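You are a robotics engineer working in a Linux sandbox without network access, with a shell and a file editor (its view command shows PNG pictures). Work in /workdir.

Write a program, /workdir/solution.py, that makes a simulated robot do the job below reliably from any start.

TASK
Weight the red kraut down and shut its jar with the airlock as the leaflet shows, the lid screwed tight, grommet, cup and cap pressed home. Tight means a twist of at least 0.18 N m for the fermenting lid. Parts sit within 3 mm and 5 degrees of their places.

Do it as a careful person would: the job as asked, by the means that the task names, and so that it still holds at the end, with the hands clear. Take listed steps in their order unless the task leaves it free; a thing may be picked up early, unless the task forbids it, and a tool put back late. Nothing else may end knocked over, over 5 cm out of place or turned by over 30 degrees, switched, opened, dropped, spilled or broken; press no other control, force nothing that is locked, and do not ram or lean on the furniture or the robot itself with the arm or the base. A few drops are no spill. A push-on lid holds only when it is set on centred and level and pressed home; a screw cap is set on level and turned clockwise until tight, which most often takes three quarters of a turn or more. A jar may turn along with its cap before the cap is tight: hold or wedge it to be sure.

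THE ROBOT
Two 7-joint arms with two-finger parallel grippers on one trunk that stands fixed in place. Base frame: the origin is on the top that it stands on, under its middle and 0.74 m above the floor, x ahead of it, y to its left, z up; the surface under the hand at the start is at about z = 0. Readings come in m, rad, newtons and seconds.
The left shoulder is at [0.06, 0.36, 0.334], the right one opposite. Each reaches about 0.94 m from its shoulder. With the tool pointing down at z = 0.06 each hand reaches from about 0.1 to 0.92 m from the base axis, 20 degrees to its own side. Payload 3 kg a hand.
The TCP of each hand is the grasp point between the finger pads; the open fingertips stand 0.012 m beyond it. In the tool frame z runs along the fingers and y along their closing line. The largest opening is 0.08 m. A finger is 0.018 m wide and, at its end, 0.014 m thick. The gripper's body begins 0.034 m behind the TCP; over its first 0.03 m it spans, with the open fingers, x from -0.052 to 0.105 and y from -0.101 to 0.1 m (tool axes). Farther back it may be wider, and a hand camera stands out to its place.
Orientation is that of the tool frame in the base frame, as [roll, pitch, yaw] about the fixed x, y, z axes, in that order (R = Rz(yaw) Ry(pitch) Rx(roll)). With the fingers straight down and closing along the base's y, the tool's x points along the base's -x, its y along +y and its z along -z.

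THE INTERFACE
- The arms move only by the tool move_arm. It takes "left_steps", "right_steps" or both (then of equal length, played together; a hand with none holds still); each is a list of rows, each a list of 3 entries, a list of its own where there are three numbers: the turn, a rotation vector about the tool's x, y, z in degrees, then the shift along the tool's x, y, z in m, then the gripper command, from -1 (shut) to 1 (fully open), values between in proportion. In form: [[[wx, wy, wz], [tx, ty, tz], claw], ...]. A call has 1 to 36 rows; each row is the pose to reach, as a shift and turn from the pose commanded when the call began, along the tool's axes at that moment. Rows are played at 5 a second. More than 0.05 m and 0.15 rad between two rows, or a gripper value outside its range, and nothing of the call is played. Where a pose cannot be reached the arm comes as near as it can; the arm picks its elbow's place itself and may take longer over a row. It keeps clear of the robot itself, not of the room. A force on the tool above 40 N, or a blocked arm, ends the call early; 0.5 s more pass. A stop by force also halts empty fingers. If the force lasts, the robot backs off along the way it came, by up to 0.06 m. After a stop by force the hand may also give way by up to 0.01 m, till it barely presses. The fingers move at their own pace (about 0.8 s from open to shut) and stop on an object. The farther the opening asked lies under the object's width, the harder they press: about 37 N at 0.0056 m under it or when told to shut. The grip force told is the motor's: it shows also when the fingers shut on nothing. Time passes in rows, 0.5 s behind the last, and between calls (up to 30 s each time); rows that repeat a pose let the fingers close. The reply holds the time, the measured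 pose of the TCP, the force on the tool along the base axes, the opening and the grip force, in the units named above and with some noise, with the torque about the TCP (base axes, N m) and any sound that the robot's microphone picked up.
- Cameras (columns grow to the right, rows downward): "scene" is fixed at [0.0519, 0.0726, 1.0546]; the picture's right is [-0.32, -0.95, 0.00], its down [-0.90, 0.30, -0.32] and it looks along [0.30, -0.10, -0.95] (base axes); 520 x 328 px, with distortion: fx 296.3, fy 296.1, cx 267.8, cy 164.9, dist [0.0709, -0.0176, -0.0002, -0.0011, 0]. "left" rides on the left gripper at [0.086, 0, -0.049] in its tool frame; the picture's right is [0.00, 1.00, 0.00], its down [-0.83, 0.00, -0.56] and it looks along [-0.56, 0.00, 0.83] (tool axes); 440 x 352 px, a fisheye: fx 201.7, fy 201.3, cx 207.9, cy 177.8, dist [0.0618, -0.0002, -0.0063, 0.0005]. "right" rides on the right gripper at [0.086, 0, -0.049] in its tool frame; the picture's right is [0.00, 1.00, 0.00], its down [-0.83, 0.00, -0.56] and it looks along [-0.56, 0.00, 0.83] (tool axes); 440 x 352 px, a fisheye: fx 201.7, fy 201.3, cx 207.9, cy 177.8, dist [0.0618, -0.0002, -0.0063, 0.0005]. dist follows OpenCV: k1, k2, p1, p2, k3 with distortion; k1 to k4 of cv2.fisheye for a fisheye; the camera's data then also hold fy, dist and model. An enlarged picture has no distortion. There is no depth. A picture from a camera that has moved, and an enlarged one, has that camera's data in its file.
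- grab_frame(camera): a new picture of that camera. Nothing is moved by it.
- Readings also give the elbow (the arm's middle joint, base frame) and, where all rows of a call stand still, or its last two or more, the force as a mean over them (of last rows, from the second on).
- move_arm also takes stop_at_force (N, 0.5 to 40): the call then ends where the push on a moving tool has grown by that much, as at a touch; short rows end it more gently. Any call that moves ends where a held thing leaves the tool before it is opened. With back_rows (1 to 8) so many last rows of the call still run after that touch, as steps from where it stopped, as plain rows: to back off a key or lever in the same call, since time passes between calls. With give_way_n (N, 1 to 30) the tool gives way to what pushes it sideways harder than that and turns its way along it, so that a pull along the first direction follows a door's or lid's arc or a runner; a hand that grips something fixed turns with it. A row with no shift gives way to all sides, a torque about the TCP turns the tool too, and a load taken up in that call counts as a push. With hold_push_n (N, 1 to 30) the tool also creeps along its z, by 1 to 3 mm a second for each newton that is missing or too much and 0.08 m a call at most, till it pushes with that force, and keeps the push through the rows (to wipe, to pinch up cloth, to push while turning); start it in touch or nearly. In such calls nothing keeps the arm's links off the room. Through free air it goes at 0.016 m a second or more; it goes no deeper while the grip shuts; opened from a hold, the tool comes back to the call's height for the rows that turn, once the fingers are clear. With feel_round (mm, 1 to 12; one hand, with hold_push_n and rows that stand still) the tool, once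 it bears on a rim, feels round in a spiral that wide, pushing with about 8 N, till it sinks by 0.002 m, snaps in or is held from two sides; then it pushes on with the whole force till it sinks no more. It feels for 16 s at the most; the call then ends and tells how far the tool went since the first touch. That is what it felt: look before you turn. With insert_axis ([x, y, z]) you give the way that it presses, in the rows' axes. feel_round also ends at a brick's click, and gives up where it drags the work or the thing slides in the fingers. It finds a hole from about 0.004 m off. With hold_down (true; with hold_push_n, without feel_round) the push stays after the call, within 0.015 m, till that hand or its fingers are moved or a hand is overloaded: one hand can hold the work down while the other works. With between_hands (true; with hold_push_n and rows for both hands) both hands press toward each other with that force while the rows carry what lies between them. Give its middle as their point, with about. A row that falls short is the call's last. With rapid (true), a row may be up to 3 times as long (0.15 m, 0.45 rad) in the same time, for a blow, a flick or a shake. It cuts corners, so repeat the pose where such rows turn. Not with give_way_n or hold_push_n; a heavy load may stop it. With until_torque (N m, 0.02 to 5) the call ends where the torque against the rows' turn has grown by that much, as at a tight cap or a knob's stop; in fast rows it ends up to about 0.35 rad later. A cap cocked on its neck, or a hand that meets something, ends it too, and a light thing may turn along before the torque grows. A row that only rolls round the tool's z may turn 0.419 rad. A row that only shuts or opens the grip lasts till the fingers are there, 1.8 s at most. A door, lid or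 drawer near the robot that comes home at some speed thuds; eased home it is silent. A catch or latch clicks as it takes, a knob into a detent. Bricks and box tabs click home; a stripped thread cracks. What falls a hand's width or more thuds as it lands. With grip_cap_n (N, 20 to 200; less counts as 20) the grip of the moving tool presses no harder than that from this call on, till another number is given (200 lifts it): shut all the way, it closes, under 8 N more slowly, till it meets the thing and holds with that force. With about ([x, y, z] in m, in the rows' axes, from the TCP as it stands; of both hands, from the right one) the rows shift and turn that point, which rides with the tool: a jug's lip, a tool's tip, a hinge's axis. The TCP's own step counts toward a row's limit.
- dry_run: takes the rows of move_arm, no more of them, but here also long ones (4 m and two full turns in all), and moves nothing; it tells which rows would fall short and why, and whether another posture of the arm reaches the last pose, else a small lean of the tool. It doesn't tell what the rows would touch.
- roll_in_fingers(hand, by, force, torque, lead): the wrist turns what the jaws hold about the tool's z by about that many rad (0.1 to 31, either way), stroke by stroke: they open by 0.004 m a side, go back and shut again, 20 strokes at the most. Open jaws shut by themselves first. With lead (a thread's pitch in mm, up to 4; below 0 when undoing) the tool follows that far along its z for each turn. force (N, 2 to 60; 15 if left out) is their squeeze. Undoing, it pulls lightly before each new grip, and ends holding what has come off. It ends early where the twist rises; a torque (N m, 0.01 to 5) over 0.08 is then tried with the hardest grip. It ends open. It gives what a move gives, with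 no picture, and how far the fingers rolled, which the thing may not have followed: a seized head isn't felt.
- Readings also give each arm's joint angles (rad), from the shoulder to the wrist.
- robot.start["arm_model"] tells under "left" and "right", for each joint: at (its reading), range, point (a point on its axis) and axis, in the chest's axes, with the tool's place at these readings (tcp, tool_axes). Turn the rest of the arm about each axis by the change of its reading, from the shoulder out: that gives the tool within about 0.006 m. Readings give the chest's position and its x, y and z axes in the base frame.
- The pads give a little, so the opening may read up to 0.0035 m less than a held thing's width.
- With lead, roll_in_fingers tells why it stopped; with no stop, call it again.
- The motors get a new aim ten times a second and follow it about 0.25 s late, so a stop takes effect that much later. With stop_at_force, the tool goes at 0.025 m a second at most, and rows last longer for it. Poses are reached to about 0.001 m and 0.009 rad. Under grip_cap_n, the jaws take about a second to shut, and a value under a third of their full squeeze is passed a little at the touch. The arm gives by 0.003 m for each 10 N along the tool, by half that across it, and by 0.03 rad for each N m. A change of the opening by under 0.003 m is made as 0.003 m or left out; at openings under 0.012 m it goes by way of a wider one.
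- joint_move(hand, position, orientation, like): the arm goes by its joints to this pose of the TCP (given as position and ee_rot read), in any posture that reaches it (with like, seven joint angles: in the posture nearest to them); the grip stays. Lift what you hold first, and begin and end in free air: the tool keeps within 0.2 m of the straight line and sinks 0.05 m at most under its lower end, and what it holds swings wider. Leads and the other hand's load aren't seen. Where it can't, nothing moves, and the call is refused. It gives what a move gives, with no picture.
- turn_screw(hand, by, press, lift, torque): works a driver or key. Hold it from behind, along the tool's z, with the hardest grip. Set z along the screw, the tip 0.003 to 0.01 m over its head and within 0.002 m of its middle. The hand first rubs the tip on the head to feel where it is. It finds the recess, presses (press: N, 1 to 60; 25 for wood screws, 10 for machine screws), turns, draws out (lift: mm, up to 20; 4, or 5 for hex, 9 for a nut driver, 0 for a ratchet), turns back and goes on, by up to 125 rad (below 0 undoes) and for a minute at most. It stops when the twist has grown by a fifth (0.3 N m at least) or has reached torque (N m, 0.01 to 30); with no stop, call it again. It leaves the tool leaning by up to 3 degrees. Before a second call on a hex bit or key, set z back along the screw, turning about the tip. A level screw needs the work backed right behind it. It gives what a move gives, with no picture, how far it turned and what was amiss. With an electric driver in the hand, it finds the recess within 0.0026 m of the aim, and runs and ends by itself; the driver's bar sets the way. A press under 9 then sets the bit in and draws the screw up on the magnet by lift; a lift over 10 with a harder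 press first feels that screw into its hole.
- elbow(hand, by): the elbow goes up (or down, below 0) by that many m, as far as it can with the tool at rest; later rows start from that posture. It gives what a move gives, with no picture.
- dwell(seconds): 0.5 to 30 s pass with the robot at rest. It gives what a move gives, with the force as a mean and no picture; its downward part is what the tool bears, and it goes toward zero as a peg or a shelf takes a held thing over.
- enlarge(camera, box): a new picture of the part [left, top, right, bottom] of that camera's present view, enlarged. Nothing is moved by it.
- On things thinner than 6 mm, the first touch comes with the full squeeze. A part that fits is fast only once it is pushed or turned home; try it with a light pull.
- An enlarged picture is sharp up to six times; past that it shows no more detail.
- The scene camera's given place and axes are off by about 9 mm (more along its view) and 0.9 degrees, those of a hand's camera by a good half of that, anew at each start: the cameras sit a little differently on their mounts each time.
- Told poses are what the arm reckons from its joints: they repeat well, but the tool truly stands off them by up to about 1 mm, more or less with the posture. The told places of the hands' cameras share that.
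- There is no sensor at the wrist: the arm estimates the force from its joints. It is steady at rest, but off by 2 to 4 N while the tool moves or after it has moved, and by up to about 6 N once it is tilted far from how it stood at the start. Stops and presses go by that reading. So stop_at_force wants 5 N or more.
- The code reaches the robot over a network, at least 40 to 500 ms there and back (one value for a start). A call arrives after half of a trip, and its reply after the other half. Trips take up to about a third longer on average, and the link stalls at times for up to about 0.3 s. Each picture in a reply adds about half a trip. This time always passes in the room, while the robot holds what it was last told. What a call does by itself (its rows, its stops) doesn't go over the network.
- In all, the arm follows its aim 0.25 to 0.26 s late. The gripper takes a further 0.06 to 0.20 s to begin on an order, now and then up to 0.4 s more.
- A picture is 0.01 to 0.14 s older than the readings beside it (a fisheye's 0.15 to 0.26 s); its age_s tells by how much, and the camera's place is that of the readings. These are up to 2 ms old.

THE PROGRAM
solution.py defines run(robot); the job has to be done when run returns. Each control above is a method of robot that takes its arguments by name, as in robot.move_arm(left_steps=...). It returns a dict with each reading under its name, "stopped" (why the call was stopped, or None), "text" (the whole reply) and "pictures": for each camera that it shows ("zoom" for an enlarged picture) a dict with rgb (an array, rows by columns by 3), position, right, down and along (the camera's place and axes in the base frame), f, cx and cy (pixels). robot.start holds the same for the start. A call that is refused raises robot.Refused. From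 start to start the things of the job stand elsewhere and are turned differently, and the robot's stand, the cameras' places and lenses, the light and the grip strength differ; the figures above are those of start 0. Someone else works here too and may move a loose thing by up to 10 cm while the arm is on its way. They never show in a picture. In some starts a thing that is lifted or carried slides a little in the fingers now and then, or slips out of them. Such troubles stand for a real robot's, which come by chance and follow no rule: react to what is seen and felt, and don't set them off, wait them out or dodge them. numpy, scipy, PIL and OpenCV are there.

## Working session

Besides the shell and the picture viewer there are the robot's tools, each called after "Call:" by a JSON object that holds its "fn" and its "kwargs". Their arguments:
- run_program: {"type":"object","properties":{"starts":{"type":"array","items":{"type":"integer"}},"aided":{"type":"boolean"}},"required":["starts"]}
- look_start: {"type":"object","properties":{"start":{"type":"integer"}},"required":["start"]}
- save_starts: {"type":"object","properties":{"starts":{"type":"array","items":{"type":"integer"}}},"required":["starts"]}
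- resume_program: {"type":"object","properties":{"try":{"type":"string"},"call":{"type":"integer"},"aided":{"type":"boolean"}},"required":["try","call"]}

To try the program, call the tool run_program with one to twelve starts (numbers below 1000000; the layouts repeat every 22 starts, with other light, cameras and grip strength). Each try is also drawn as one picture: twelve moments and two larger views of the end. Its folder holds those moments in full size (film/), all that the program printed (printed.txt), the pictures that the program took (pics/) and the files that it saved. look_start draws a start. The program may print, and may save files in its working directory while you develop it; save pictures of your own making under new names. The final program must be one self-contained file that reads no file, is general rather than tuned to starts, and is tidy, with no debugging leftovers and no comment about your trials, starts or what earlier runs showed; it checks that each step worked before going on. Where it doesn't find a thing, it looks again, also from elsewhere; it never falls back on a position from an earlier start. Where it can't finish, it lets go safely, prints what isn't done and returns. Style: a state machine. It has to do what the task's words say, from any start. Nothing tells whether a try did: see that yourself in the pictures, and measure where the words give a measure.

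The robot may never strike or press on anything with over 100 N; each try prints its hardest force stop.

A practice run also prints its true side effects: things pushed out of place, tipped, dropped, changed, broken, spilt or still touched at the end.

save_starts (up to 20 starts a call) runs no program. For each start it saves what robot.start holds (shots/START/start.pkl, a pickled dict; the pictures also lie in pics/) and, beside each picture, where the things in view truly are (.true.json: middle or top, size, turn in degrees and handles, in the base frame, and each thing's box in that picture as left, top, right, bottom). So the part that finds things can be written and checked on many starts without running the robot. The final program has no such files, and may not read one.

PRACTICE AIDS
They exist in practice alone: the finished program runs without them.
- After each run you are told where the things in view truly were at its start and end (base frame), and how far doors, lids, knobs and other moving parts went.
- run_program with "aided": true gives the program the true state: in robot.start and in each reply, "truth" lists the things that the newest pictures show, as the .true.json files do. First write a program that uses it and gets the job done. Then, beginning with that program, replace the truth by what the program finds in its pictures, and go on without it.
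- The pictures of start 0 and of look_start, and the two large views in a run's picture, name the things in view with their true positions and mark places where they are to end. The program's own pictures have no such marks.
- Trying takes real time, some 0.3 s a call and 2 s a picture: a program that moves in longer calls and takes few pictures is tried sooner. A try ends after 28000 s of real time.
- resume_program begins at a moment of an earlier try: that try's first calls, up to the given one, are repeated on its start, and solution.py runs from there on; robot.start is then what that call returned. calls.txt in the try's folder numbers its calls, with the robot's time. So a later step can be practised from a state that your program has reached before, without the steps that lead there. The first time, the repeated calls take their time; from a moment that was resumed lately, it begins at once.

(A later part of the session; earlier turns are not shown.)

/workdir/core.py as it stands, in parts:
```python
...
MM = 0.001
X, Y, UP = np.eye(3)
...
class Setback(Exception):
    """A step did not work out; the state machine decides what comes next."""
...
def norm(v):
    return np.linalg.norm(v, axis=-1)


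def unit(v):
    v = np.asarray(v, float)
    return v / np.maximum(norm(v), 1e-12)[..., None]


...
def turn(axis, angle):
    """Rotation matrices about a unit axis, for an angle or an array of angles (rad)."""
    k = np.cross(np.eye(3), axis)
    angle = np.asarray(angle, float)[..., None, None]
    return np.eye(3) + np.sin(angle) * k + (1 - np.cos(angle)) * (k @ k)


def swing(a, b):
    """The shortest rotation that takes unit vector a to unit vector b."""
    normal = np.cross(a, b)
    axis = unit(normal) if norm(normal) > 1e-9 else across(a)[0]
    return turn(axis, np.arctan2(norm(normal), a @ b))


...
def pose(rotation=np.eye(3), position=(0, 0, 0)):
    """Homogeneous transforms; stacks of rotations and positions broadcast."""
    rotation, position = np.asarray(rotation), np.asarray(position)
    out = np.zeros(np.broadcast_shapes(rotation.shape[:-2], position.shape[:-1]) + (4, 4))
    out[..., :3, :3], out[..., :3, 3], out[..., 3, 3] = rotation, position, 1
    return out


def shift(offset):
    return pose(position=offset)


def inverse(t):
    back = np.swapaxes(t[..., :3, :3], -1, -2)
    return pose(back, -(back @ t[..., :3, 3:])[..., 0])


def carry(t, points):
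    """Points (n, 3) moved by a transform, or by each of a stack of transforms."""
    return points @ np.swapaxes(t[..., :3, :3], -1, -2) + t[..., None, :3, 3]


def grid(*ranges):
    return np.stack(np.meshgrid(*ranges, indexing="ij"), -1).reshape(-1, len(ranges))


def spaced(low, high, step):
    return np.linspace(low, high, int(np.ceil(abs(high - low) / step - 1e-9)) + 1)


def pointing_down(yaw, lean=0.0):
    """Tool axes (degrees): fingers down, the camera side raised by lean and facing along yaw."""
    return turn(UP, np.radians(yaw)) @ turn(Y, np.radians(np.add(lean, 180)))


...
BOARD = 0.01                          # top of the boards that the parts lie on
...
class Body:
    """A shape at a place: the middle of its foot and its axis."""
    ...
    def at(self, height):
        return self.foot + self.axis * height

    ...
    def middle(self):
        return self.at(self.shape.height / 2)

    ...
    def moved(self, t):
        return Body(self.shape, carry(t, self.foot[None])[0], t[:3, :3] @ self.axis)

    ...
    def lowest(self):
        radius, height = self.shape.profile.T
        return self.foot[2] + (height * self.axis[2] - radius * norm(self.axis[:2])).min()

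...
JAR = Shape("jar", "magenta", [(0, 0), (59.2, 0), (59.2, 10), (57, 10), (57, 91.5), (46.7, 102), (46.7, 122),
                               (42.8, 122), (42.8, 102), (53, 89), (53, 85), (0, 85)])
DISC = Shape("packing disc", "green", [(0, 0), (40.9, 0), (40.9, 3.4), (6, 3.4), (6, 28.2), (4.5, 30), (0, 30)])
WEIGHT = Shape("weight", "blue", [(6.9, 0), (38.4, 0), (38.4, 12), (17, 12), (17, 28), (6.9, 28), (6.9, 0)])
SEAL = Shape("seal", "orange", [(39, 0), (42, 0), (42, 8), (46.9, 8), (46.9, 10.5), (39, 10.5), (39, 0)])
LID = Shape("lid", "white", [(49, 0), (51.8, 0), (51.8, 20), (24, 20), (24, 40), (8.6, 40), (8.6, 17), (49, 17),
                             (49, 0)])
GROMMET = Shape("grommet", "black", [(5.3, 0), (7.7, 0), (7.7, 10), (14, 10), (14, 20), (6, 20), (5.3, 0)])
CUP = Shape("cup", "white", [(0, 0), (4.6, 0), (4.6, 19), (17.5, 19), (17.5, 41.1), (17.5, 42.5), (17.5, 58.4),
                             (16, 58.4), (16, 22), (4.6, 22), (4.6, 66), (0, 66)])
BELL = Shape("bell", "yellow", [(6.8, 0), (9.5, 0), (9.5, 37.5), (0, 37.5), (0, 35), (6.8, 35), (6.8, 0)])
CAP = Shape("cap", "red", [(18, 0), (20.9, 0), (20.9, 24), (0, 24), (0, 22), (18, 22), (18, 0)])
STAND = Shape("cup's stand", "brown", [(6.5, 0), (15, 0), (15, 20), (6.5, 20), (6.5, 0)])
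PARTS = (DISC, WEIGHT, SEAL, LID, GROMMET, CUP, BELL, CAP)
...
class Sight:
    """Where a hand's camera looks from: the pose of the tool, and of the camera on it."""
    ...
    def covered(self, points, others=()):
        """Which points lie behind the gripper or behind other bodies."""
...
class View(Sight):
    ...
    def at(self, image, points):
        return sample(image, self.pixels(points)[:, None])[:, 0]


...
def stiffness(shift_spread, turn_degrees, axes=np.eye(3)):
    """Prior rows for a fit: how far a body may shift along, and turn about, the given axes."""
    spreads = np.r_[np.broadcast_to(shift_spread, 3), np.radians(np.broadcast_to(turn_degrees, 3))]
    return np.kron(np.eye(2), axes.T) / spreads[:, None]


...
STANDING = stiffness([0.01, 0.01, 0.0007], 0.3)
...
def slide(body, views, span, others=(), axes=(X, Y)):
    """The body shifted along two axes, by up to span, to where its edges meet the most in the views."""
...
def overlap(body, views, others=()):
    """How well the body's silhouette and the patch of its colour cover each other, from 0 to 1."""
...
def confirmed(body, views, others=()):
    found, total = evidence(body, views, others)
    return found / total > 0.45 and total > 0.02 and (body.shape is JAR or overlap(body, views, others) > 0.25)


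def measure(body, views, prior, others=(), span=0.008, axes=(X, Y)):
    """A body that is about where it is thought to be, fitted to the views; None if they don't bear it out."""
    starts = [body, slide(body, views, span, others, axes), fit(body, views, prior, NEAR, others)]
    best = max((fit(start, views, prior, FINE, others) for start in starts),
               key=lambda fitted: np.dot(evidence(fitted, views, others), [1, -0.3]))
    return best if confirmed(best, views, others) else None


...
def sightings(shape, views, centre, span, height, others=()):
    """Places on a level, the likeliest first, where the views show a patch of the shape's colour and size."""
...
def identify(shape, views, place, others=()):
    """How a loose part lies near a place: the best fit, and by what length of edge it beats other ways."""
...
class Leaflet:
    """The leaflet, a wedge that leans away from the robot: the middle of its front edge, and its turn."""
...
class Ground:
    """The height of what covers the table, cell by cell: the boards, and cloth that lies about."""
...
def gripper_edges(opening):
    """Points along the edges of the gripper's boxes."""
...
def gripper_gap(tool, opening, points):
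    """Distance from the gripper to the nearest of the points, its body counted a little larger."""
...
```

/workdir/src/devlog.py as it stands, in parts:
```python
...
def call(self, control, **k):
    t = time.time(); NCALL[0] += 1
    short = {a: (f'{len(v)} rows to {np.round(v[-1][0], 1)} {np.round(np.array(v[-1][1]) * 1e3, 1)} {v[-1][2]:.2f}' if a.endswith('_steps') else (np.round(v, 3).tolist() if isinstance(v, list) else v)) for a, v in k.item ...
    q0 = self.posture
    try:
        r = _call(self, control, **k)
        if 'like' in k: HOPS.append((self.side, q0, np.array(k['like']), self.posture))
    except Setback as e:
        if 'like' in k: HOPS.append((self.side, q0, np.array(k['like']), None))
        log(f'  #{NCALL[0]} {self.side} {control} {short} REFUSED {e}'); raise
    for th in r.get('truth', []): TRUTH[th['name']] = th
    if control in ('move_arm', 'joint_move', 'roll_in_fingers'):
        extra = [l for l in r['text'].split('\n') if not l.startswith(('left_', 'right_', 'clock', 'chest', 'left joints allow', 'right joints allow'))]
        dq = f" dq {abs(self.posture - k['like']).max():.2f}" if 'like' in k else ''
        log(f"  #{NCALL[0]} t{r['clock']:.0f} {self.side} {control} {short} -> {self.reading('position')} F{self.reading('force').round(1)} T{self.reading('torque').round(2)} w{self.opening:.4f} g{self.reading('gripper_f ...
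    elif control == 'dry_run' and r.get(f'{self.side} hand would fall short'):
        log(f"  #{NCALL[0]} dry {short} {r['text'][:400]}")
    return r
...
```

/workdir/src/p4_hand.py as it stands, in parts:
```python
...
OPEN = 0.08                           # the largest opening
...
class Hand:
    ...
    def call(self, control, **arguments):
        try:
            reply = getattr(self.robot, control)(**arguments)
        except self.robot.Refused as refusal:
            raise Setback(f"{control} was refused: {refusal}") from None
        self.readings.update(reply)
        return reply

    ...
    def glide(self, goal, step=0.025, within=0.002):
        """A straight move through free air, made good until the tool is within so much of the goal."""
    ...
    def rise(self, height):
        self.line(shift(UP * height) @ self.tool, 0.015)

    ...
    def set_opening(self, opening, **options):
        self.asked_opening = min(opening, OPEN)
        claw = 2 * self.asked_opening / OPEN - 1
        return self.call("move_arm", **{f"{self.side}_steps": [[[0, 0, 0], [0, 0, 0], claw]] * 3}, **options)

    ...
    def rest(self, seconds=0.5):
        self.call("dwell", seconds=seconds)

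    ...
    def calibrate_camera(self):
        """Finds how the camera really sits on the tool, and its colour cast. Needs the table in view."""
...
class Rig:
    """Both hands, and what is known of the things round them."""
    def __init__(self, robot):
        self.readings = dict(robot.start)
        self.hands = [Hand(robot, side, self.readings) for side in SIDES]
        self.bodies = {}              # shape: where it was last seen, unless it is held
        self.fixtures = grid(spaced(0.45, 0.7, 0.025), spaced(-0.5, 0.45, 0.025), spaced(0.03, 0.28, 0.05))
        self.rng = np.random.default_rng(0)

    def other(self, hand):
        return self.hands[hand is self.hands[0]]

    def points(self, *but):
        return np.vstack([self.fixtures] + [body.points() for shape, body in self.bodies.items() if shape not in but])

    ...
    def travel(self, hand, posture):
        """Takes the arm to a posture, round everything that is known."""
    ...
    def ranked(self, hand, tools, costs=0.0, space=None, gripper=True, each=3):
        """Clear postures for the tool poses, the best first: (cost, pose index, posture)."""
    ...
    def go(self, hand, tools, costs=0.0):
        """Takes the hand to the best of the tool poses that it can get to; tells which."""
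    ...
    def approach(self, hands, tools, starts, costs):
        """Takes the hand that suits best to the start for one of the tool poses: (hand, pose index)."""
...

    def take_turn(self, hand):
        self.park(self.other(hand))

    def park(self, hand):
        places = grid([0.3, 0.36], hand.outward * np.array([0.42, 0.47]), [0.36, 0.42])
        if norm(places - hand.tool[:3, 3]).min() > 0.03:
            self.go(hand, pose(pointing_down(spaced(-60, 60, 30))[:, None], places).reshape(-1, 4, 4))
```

View /workdir/v/m.png

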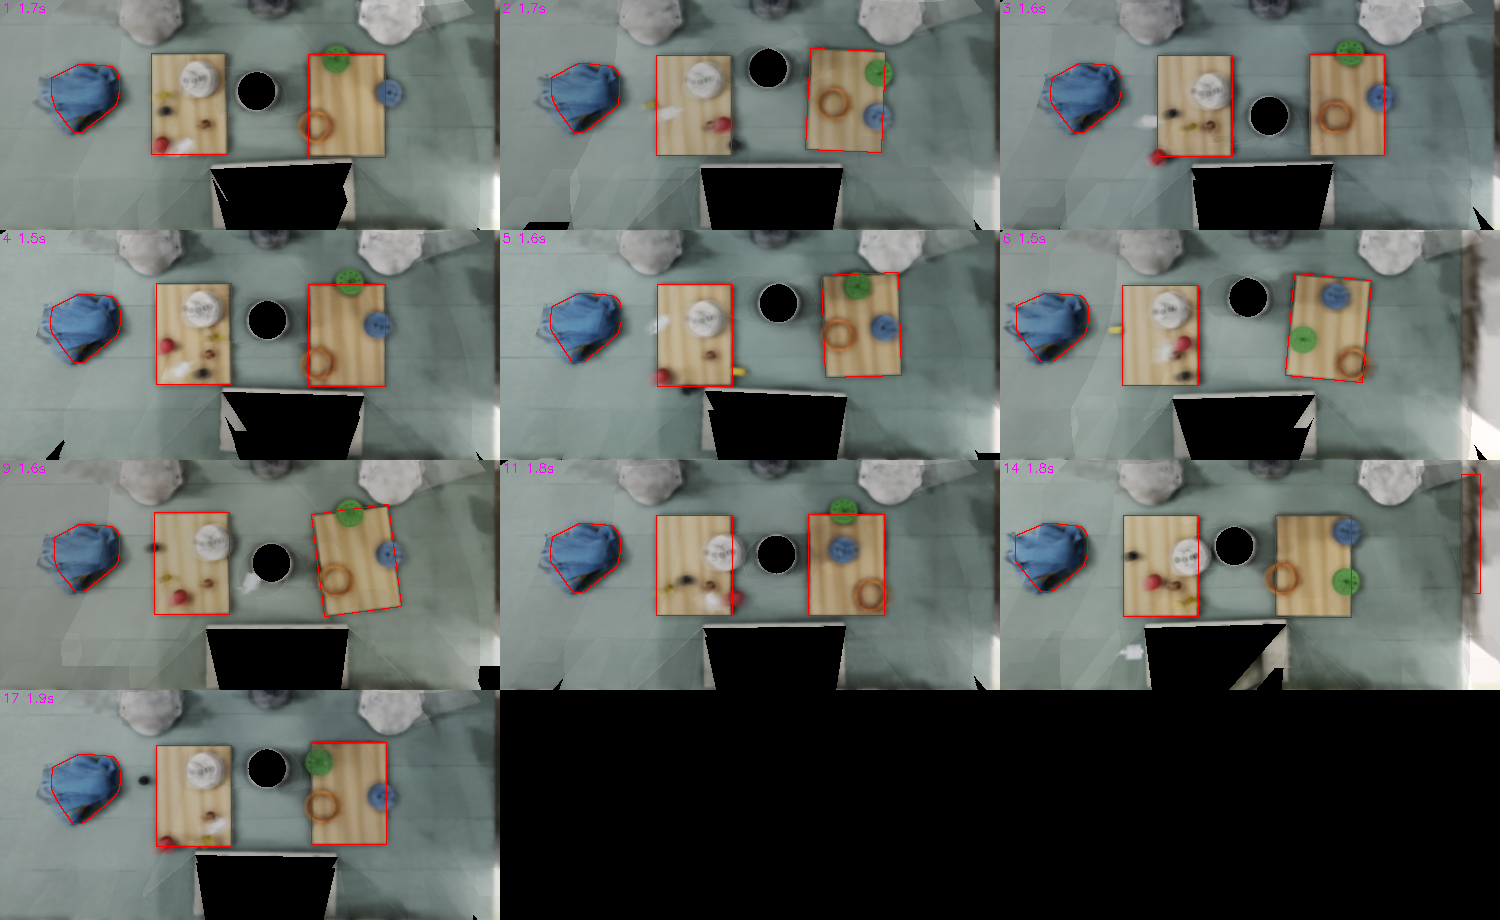

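```bash
cd /workdir && cat > src/p5_lookout.py <<'E'
# ---------------------------------------------------------------- looking

class Lookout:
    """Looks for things and measures them, and keeps the rig's knowledge of the table up to date."""

    SURVEY = ((0.33, 0.3), (0.26, 0.1), (0.36, 0.42))       # x and outward y of each hand
    MOVED = 0.13                                            # how far off a moved thing is looked for

    def __init__(self, rig):
        self.rig, self.bodies = rig, rig.bodies
        self.leaflet = self.ground = None
        self.stack = [JAR]                                  # the jar and the parts that are on it
        self.measured = set()                               # shapes whose pose is more than a sighting

    def hiding(self, place, *but, within=0.15):
        """What may hide a place from a camera."""
        near = [body for shape, body in self.bodies.items() if shape not in but
                and (shape in self.stack or shape in self.measured) and norm(body.foot[:2] - place[:2]) < within]
        return [self.leaflet] + near + [hand.held() for hand in self.rig.hands if hand.load and hand.load.shape not in but]

    def survey(self):
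        """Looks over the whole table with both hands, from other places each time; returns the views."""
        rig, views = self.rig, []
        for hand in rig.hands:
            rig.take_turn(hand)
            for x, y in self.SURVEY:
                place = [x, hand.outward * y, 0.33] + rig.rng.uniform(-0.04, 0.04, 3) * [1, 1, 0.3] * bool(self.ground)
                yaws = np.array([0, 15, -15, 35, -35])
                rig.go(hand, pose(pointing_down(yaws, 22), place), abs(yaws) / 15)
                if not hand.calibrated and not hand.load:
                    hand.calibrate_camera()
                views.append(hand.view())
        self.leaflet = Leaflet.find(views) or self.leaflet
        if not self.leaflet or not all(hand.calibrated for hand in rig.hands):
            raise Setback("the leaflet or the fingers are not made out")
        self.find_stack(views, (0.3, 0), 0.3)
        others = self.hiding(np.zeros(3), within=np.inf)
        self.ground = Ground(views, [self.leaflet, self.bodies[JAR]])
        rig.fixtures = np.vstack([self.leaflet.points(), self.ground.points()])
        for shape in self.loose():
            for place in self.sight(shape, views)[:1]:
                if shape not in self.bodies or norm(self.bodies[shape].middle - place) > 0.03:
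                    self.bodies[shape] = Body(shape, [*place[:2], BOARD])
                    self.measured.discard(shape)
        return views

    def loose(self):
        held = [hand.load.shape for hand in self.rig.hands if hand.load]
        return [shape for shape in (*PARTS, STAND) if shape not in self.stack + held]

    def sight(self, shape, views, centre=(0.38, 0), span=(0.32, 0.65)):
        """Places on the table where the views suggest the shape."""
        return sightings(shape, views, centre, span, 0.025, self.hiding(np.zeros(3), shape, within=np.inf))

    def find_stack(self, views, centre, span):
        """Finds the jar by the topmost broad thing in it or on it, and moves the stack there."""
        mark = [shape for shape in self.stack if shape.radius > 0.03][-1]
        old = self.bodies.get(mark) or Body(JAR, np.zeros(3))
        others = [self.leaflet] + [hand.held() for hand in self.rig.hands if hand.load]
        places = sightings(mark, views, centre, span, 0.11 if mark is JAR else old.middle[2], others)
        if not places:
            raise Setback("the jar is not found")
        if JAR not in self.bodies or norm(places[0][:2] - old.foot[:2]) > 0.012:
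            self.bodies.setdefault(JAR, old)
            guide = LID if LID in self.stack else JAR
            rough = self.bodies[guide].moved(shift((places[0] - old.foot) * [1, 1, 0]))
            self.move_stack(slide(rough, views, 0.03, others).foot - self.bodies[guide].foot)

    def move_stack(self, offset):
        for shape in self.stack:
            self.bodies[shape] = self.bodies[shape].moved(shift(offset))

    def look_at(self, body, distance, leans, earlier=(), hands=None):
        """Aims a camera at a body, from another side than the earlier views; returns the hand."""
        rig = self.rig
        yaw, lean = grid(np.arange(0, 360, 15), leans).T
        others = self.hiding(body.middle, body.shape, within=0.25)
        marks = body.points()[::len(body.shape.points) // 24]
        ways = []
        for hand in hands or rig.hands:
            tools = pose(pointing_down(yaw, lean), body.middle) @ shift(-carry(hand.mount, UP[None] * distance)[0])
            eyes = (tools @ hand.mount)[:, :3, 3]
            bearing = unit((eyes - body.middle) * [1, 1, 0])
            costs = 0.05 * abs(lean - leans[0]) + 8 * np.array(
                [Sight(hand.lens, tool, hand.mount, OPEN).covered(marks, others).mean() for tool in tools])
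            for view in earlier:
                costs += 3 * np.maximum(bearing @ unit(view.eye - body.middle), 0)
            if earlier:
                costs += 3 * norm(body.axis[:2]) * (1 - abs(bearing @ body.axis))
            ways += [(*way, hand) for way in itertools.islice(rig.ranked(hand, tools, costs, each=1), 4)]
        trouble = Setback(f"no camera can be aimed at the {body.shape.name}")
        for _, _, posture, hand in sorted(ways, key=lambda way: way[0] + 2 * (way[3] is not rig.busy)):
            try:
                rig.take_turn(hand)
                rig.travel(hand, posture)
                hand.rest()
                return hand
            except Setback as setback:
                trouble = setback
        raise trouble

    def find(self, shape):
        """Measures a loose part: where it was last seen, or else wherever a new survey suggests it."""
        if shape in self.bodies and self.inspect(self.bodies[shape]):
            return
        self.bodies.pop(shape, None)
        for place in self.sight(shape, self.survey()):
            if self.inspect(Body(shape, [*place[:2], BOARD])):
                return
        raise Setback(f"the {shape.name} is not found")

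    def inspect(self, body):
        """Looks closely at a loose part and at its neighbours; tells whether it is there."""
        shape = body.shape
        self.measured.discard(shape)
        wide = [self.look_at(body, 0.24, (25, 10, 40)).view()]
        for place in self.sight(shape, wide, body.middle, self.MOVED)[:2]:
            body = identify(shape, wide, place, self.hiding(place, shape))[0]
            if overlap(body, wide, self.hiding(place, shape)) > 0.3:
                break
        else:
            return False
        self.bodies[shape], close = body, []
        while len(close) < 4:
            hand = self.look_at(body, 0.17, (0, -10, 15, 30), close or wide)
            close.append(hand.view(body))
            if len(wide) < 2:
                wide.append(hand.view())
            others = self.hiding(body.middle, shape)
            body, margin = identify(shape, close + wide[:1], body.middle, others)
            if not confirmed(body, close[-1:], others):
                if len(close) > 1:
                    return False
            elif margin > 0.02:
                break
        self.bodies[shape] = body
        self.measured.add(shape)
        self.update_neighbours(body, wide)
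        return True

    def update_neighbours(self, part, views):
        for shape in self.loose():
            old = self.bodies.get(shape)
            if shape is part.shape or not old or norm(old.middle - part.middle) > 0.2:
                continue
            others = self.hiding(old.middle, shape)
            if shape in self.measured and overlap(old, views, others) > 0.5:
                continue
            for place in self.sight(shape, views, old.middle, self.MOVED)[:1]:
                body = identify(shape, views, place, self.hiding(place, shape))[0]
                if overlap(body, views, self.hiding(place, shape)) > 0.35:
                    self.bodies[shape] = body
                    self.measured.add(shape)

    def measure_load(self, hand, views):
        """Fits the load to views taken while it was held, and notes how it sits in the fingers."""
        axes = hand.tool[:3, :3]
        prior = stiffness([0.002, 0.0005, 0.003], [1, 4, 1], axes)
        body = measure(hand.held(), views, prior, (), 0.01, (axes[:, 0], axes[:, 2]))
        if not body:
            raise Setback(f"the {hand.load.shape.name} does not sit in the fingers as it should")
        hand.load = body.moved(inverse(hand.tool))

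    def measure_base(self, shape, views):
        """Fits a part of the stack to the views, and moves the whole stack with it."""
        old = self.bodies[shape]
        body = measure(old, views, STANDING, self.hiding(old.foot, shape), 0.012)
        if not body:
            raise Setback(f"the {shape.name} is not where it was")
        self.move_stack((body.foot - old.foot) * [1, 1, 0])
        return body


E
cat > src/p6_steps.py <<'E'
# ---------------------------------------------------------------- the leaflet's steps

PAD_MIDDLE, PAD_HALF = 0.003, 0.008   # where a pad's middle is along the tool, and half its size
PLAY = 0.007                          # how much wider than a part the fingers open


class Step:
    """One part of the leaflet: where it goes, how it is held and how it is made fast.

    Its foot belongs seat above its base's foot. The pads grip it between the heights of band, width
    apart and aside off its axis. It may be let go up to drop above its seat, and rests up to proud
    above that until it is made fast. All in millimetres."""

    def __init__(self, shape, base, seat, band, width, aside=0, squeeze=20, drop=0, proud=1.5, fastening=None):
        self.shape, self.base, self.squeeze, self.fastening = shape, base, squeeze, fastening
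        self.seat, self.width, self.aside, self.drop, self.proud = MM * np.array([seat, width, aside, drop, proud])
        self.band = MM * np.array(band)

    def holds(self):
        """Ways to hold the part, as tool poses in its frame, with their leans and costs."""
        low, high = self.band
        lean, out, height, side = grid(np.arange(-180, 180, 8) + 4, [0, 0.003, 0.006],
                                       spaced(low + 0.003, high + 0.003, max((high - low) / 9, 0.0015)),
                                       [1, -1] if self.aside else [0]).T
        pad = np.c_[out * np.sign(lean), side * self.aside, height]
        tools = pose(pointing_down(0, lean), pad) @ shift(-UP * PAD_MIDDLE)
        line = carry(inverse(tools), np.outer(spaced(low, high, MM), UP))[..., ::2] - [0, PAD_MIDDLE]
        touch = (abs(line) < PAD_HALF).all(-1).sum(1) * MM
        costs = 3 * (1 - np.minimum(touch / min(high - low, 2 * PAD_HALF), 1)) + 100 * out
        costs += 15 * abs(height - (low + high) / 2)
        good = (touch > 0.0055) & ((out == 0) | (abs(lean) > 20))
        return tools[good], lean[good], costs[good]

    def let_go_height(self, hold, stack):
        """How far above its seat a part so held can be let go, given points of the stack round the seat."""
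        if -28 < np.degrees(np.arctan2(hold[2, 0], -hold[2, 2])) < 95:
            for height in spaced(0, self.drop, 0.002):
                if gripper_gap(shift(UP * height) @ hold, self.width + PLAY, stack) > 0.001:
                    return height
        return None

    def grasps(self, body, stack, things, ground):
        """Tool poses that take the part as it lies, with costs; dear ones serve only to set it aside."""
        holds, leans, costs = self.holds()
        tools = body.frame @ pose(turn(UP, np.radians(np.arange(0, 360, 15))))[:, None] @ holds
        steep = tools[..., 2, 2] < -0.6
        for i in np.flatnonzero(steep.any(0)):
            height = self.let_go_height(holds[i], stack)
            if gripper_gap(holds[i], self.width + PLAY, self.shape.points) < 0.001:
                steep[:, i] = False
            elif height is None:
                costs[i] += 20 + abs((leans[i] + 169) % 360 - 180) / (2 if body.tilt > 135 else 30)
            else:
                costs[i] += abs(leans[i]) / 15 + 100 * height
        things = things[norm(things - body.middle) < 0.25]
        edges = gripper_edges(self.width + PLAY)
        found = {}
        for i, spin in sorted(zip(*np.nonzero(steep.T)), key=lambda pair: costs[pair[0]]):
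            tool, kind = tools[spin, i], (spin, leans[i], holds[i, 1, 3] > 0)
            if kind in found or ground.gap(carry(tool, edges)) < 0.0018:
                continue
            gap = min(gripper_gap(tool @ shift(-UP * back), self.width + PLAY, things) for back in (0, 0.02, 0.045))
            if gap > 0.001:
                found[kind] = tool, costs[i] + 0.006 / gap
                if len(found) > 200:
                    break
        if not found:
            raise Setback(f"there is no room to grip the {self.shape.name}")
        return (np.array(column) for column in zip(*found.values()))


STEPS = (
    Step(DISC, JAR, 85, (3.4, 28), 12, squeeze=35, proud=3),
    Step(WEIGHT, DISC, 3.4, (12, 28), 34, squeeze=40, proud=3),
    Step(SEAL, JAR, 114, (0, 10.5), 7.9, aside=43, proud=3),
    Step(LID, JAR, 107.5, (20, 40), 48, squeeze=35, proud=10, fastening="screw"),
    Step(GROMMET, LID, 30, (10, 20), 28, drop=4, proud=6, fastening="press"),
    Step(CUP, GROMMET, 1, (19, 58), 35, drop=6, proud=8, fastening="press"),
    Step(BELL, CUP, 31, (0, 37.5), 19, drop=14, proud=3),
    Step(CAP, CUP, 46.5, (0, 24), 41.8, proud=8, fastening="press"),
)


E
cat > src/p7_job.py <<'E'
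# ---------------------------------------------------------------- the job

class Job:
    """The state machine. Each state is a method that returns the next one; a setback leads to recover."""

    PATIENCE = 9                      # setbacks that one step may take

    def __init__(self, robot):
        self.rig = Rig(robot)
        self.lookout = Lookout(self.rig)
        self.bodies = self.rig.bodies
        self.steps = list(STEPS)      # those still to do
        self.setbacks = 0
        self.hand = None              # the hand that has the part

    def run(self):
        state = self.prepare
        while state:
            try:
                state = state()
            except Setback as setback:
                state = self.note(setback)

    def note(self, setback):
        print(f"{self.step.shape.name}: {setback}")
        self.setbacks += 1
        return self.recover if self.setbacks <= self.PATIENCE else self.give_up

    @property
    def step(self):
        return self.steps[0]

    def seat(self):
        """The part as it is to sit."""
        return Body(self.step.shape, self.bodies[self.step.base].foot + UP * self.step.seat)

    def stack_points(self):
        return np.vstack([self.bodies[shape].points() for shape in self.lookout.stack])

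    # ------------------------------------------------------------ states

    def prepare(self):
        """Raises the hands and draws them back from the leaflet, then looks over the table."""
        for hand in self.rig.hands:
            hand.line(shift(UP * max(0.37 - hand.tool[2, 3], 0)) @ hand.tool)
            hand.line(shift(X * min(0.5 - hand.tool[0, 3], 0)) @ hand.tool, 0.04)
        for hand in self.rig.hands:
            self.rig.park(hand)
        self.lookout.survey()
        return self.find

    def find(self):
        self.lookout.find(self.step.shape)
        return self.pick

    def pick(self):
        """Takes the part, lifts it clear of the stack and measures how it sits in the fingers."""
        rig, step, body = self.rig, self.step, self.bodies[self.step.shape]
        stack = self.stack_points()
        tools, costs = step.grasps(body, stack - self.seat().foot, rig.points(step.shape), self.lookout.ground)
        costs += rig.rng.random(len(costs)) * self.setbacks
        hand, index = rig.approach(rig.hands, tools, tools @ shift(-UP * 0.07), costs)
        self.hand = hand
        hand.set_opening(step.width + PLAY)
        hand.rest()
        others = self.lookout.hiding(body.middle, step.shape)
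        seen = measure(body, [hand.view(body)], stiffness([0.003, 0.003, 0.0007], 1.5), others)
        if not seen:
            raise Setback("it is no longer where it was")
        goal = pose(swing(body.axis, seen.axis), seen.middle) @ shift(-body.middle) @ tools[index]
        self.bodies[step.shape] = seen
        hand.glide(goal @ shift(-UP * 0.03), within=0.0006)
        hand.line(goal, 0.005, stop_at_force=8)
        if norm(hand.tool[:3, 3] - goal[:3, 3]) > 0.003:
            raise Setback("the fingers met something on the way")
        hand.set_opening(0, grip_cap_n=step.squeeze)
        if not self.gripped():
            raise Setback("the fingers did not close on it")
        load = self.bodies.pop(step.shape).moved(inverse(hand.tool))
        hand.load = load.moved(shift(Y * (np.round(load.middle[1] / 0.043) * step.aside - load.middle[1])))
        hand.line(shift(UP * 0.02) @ hand.tool, 0.005)
        hand.rise(max(stack[:, 2].max() + 0.02 - hand.held().lowest(), 0.03))
        return self.examine

    def gripped(self):
        return -0.005 < self.hand.opening - self.step.width < 0.002

    def examine(self):
        """Measures the load, and decides whether it can go to its seat as it is held."""
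        hand = self.hand
        if not self.gripped():
            raise Setback("it slipped out")
        hand.rest()
        self.lookout.measure_load(hand, [hand.view(hand.held())])
        return self.set_aside if self.let_go_height() is None else self.set_on

    def let_go_height(self):
        hold = inverse(self.hand.load.frame)
        level = pose(turn(UP, np.arctan2(hold[0, 1], hold[1, 1])))
        return self.step.let_go_height(level @ hold, self.stack_points() - self.seat().foot)

    def set_on(self):
        """Carries the part over the jar, measures its base, lowers it to its seat and lets go."""
        rig, lookout, hand, step = self.rig, self.lookout, self.hand, self.step
        top = self.stack_points()[:, 2].max()
        tools = self.seat().frame @ pose(turn(UP, np.radians(np.arange(0, 360, 15)))) @ inverse(hand.load.frame)
        clear = top - self.seat().foot[2]
        starts = shift(np.cross(tools[:, :3, 1], UP) * 0.065 + UP * (clear + 0.05)) @ tools
        rig.approach([hand], tools, starts, rig.rng.random(len(tools)) * self.setbacks)
        hand.rest()
        known = self.seat().foot
        lookout.find_stack([hand.view()], known, lookout.MOVED)
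        if norm(self.seat().foot - known) > 0.015:
            return self.set_on
        views = [hand.view(self.bodies[step.base])]
        lookout.measure_base(step.base, views)
        hand.glide(self.aligned(clear + 0.012))
        hand.rest()
        lookout.measure_load(hand, [hand.view(hand.held())])
        views.append(hand.view(self.bodies[step.base]))
        lookout.measure_base(step.base, views)
        height = self.let_go_height()
        if height is None:
            return self.set_aside
        hand.glide(self.aligned(clear + 0.004), within=0.0003)
        hand.line(self.aligned(height or -0.003), 0.003, stop_at_force=7)
        if self.above_seat() > height + step.proud:
            hand.line(hand.tool, hold=4, hold_push_n=10, feel_round=3, insert_axis=(-hand.tool[2, :3]).tolist())
        if self.above_seat() > height + step.proud:
            raise Setback("it does not go down to its seat")
        self.let_go()
        return self.fasten if step.fastening else self.check

    def aligned(self, height):
        """The tool pose that has the load upright, so high above its seat."""
        held, seat = self.hand.held(), self.seat()
        return pose(swing(held.axis, UP), seat.at(height)) @ shift(-held.foot) @ self.hand.tool

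    def above_seat(self):
        return self.hand.held().foot[2] - self.seat().foot[2]

    def let_go(self):
        hand = self.hand
        self.bodies[self.step.shape] = hand.held()
        hand.set_opening(self.step.width + PLAY, grip_cap_n=200)
        hand.load = None
        hand.line(hand.tool @ shift(-UP * 0.025), 0.008)
        hand.rise(0.06)
        hand.set_opening(OPEN)

    def set_aside(self):
        """Puts the part down on a free spot, as nearly upright as the gripper allows, to grip it anew."""
        rig, hand, ground = self.rig, self.hand, self.lookout.ground
        shape, edges = self.step.shape, gripper_edges(self.step.width + PLAY)
        ways = []
        for lean in range(-40, 62, 3):
            body = hand.load.moved(pose(pointing_down(0, lean)))
            fall = max(0.003 - carry(pose(pointing_down(0, lean)), edges)[:, 2].min() + body.lowest(), 0)
            awkward = np.interp(body.tilt, [0, 10, 75, 90, 115, 180], [9 * (shape is CUP), 6, 6, 1, 3, 12])
            if fall < 0.008:
                ways.append((awkward + 100 * fall, pose(pointing_down(0, lean), UP * (fall - body.lowest()) - body.middle * [1, 1, 0])))
        if not ways:
            raise Setback("it cannot be put down as it is held")
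        spots = grid(spaced(0.22, 0.42, 0.04), spaced(-0.5, 0.5, 0.04), [0])
        spots[:, 2] = ground.level(spots)
        ring = turn(UP, np.radians(np.arange(0, 360, 30))) @ X * (shape.reach + 0.025)
        room = cKDTree(rig.points()).query(spots + UP * 0.02)[0]
        good = (ground.level(spots[:, None] + ring) == spots[:, 2:]).all(1) & (spots[:, 2] < 2 * BOARD)
        best = np.argsort(-np.minimum(room, 0.13) * good + 0.05 * norm(spots - hand.tool[:3, 3]))[:5]
        tools = pose(turn(UP, np.radians(np.arange(0, 360, 20)))[:, None], spots[best]).reshape(-1, 4, 4)
        tools = tools @ min(ways, key=lambda way: way[0])[1]
        things = rig.points()
        tools = tools[[ground.gap(carry(tool, edges)) > 0.002 and gripper_gap(tool, OPEN, things) > 0.012 for tool in tools]]
        index = rig.approach([hand], tools, shift(UP * 0.06) @ tools, np.zeros(len(tools)))[1]
        hand.line(tools[index], 0.005, stop_at_force=6)
        self.let_go()
        self.setbacks += 1
        return self.find

    def fasten(self):
        """Comes down on the part from straight above, and screws it tight or presses it home."""
        rig, step = self.rig, self.step
        part = self.measure_part()
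        screw = step.fastening == "screw"
        height = step.band.mean() + 0.004 + PAD_MIDDLE if screw else {GROMMET: 0.02, CUP: 0.0584, CAP: 0.024}[step.shape] + 0.012
        tools = pose(pointing_down(np.arange(0, 360, 15)), part.at(height))
        self.hand, index = rig.approach([rig.busy], tools, shift(UP * 0.05) @ tools, np.zeros(len(tools)))
        hand = self.hand
        if screw:
            hand.set_opening(step.width + PLAY)
            hand.glide(tools[index], 0.005, 0.0005)
            hand.call("roll_in_fingers", hand=hand.side, by=12, force=25, torque=0.25, lead=3)
            hand.set_opening(step.width + PLAY)
        else:
            hand.set_opening({GROMMET: 0.012, CUP: 0.02, CAP: 0.016}[step.shape])
            hand.glide(shift(UP * 0.012) @ tools[index], within=0.0005)
            hand.line(shift(-UP * 0.008) @ tools[index], 0.002, stop_at_force=6)
            hand.line(hand.tool, hold=12, hold_push_n=28)
        hand.rise(0.06)
        hand.set_opening(OPEN)
        return self.check

    def measure_part(self):
        """Measures the part where it has been set, and its base with it."""
        lookout, shape = self.lookout, self.step.shape
        body, views = self.bodies[shape], []
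        for leans in ((25, 35, 15), (-5, 5, 15)):
            hand = lookout.look_at(body, 0.17, leans, views, [self.rig.busy])
            views.append(hand.view(body))
        body = measure(body, views, stiffness(0.004, 4), lookout.hiding(body.foot, shape), 0.01)
        if not body:
            raise Setback("it is not where it was set")
        self.bodies[shape] = body
        lookout.measured.add(shape)
        return body

    def check(self):
        part, seat = self.measure_part(), self.seat()
        if norm(part.foot[:2] - seat.foot[:2]) > 0.003 or part.tilt > 4:
            raise Setback("it does not sit right")
        self.lookout.stack.append(self.steps.pop(0).shape)
        self.setbacks = 0
        return self.find if self.steps else self.finish

    def recover(self):
        for hand in self.rig.hands:
            if hand.load and not self.gripped():
                self.bodies[self.step.shape] = Body(self.step.shape, [*hand.held().foot[:2], BOARD])
                hand.load = None
            if not hand.load and hand.opening < self.step.width + PLAY / 2:
                hand.set_opening(self.step.width + PLAY, grip_cap_n=200)
            if hand.tool[2, 3] < 0.3:
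                hand.rise(0.06)
            if not hand.load:
                hand.set_opening(OPEN)
        if self.hand and self.hand.load:
            return self.examine
        return self.find if self.lookout.ground else self.prepare

    def give_up(self):
        print("Not done:", ", ".join(step.shape.name for step in self.steps))
        return None

    def finish(self):
        for hand in self.rig.hands:
            self.rig.park(hand)
        print("Done.")
        return None


def run(robot):
    Job(robot).run()
E
python3 - <<'E'
s=open('/workdir/src/p4_hand.py').read()
s=s.replace('''    def take_turn(self, hand):
        self.park(self.other(hand))
''','''    def take_turn(self, hand):
        """Makes a hand the one that works, and gets the other out of its way."""
        if hand is not self.busy:
            self.park(self.busy)
            self.busy = hand
''').replace('''        self.rng = np.random.default_rng(0)
''','''        self.busy = self.hands[0]     # the hand that works; the other one is parked
        self.rng = np.random.default_rng(0)
''')
open('/workdir/src/p4_hand.py','w').write(s)
E
```

```text
(no output)
```

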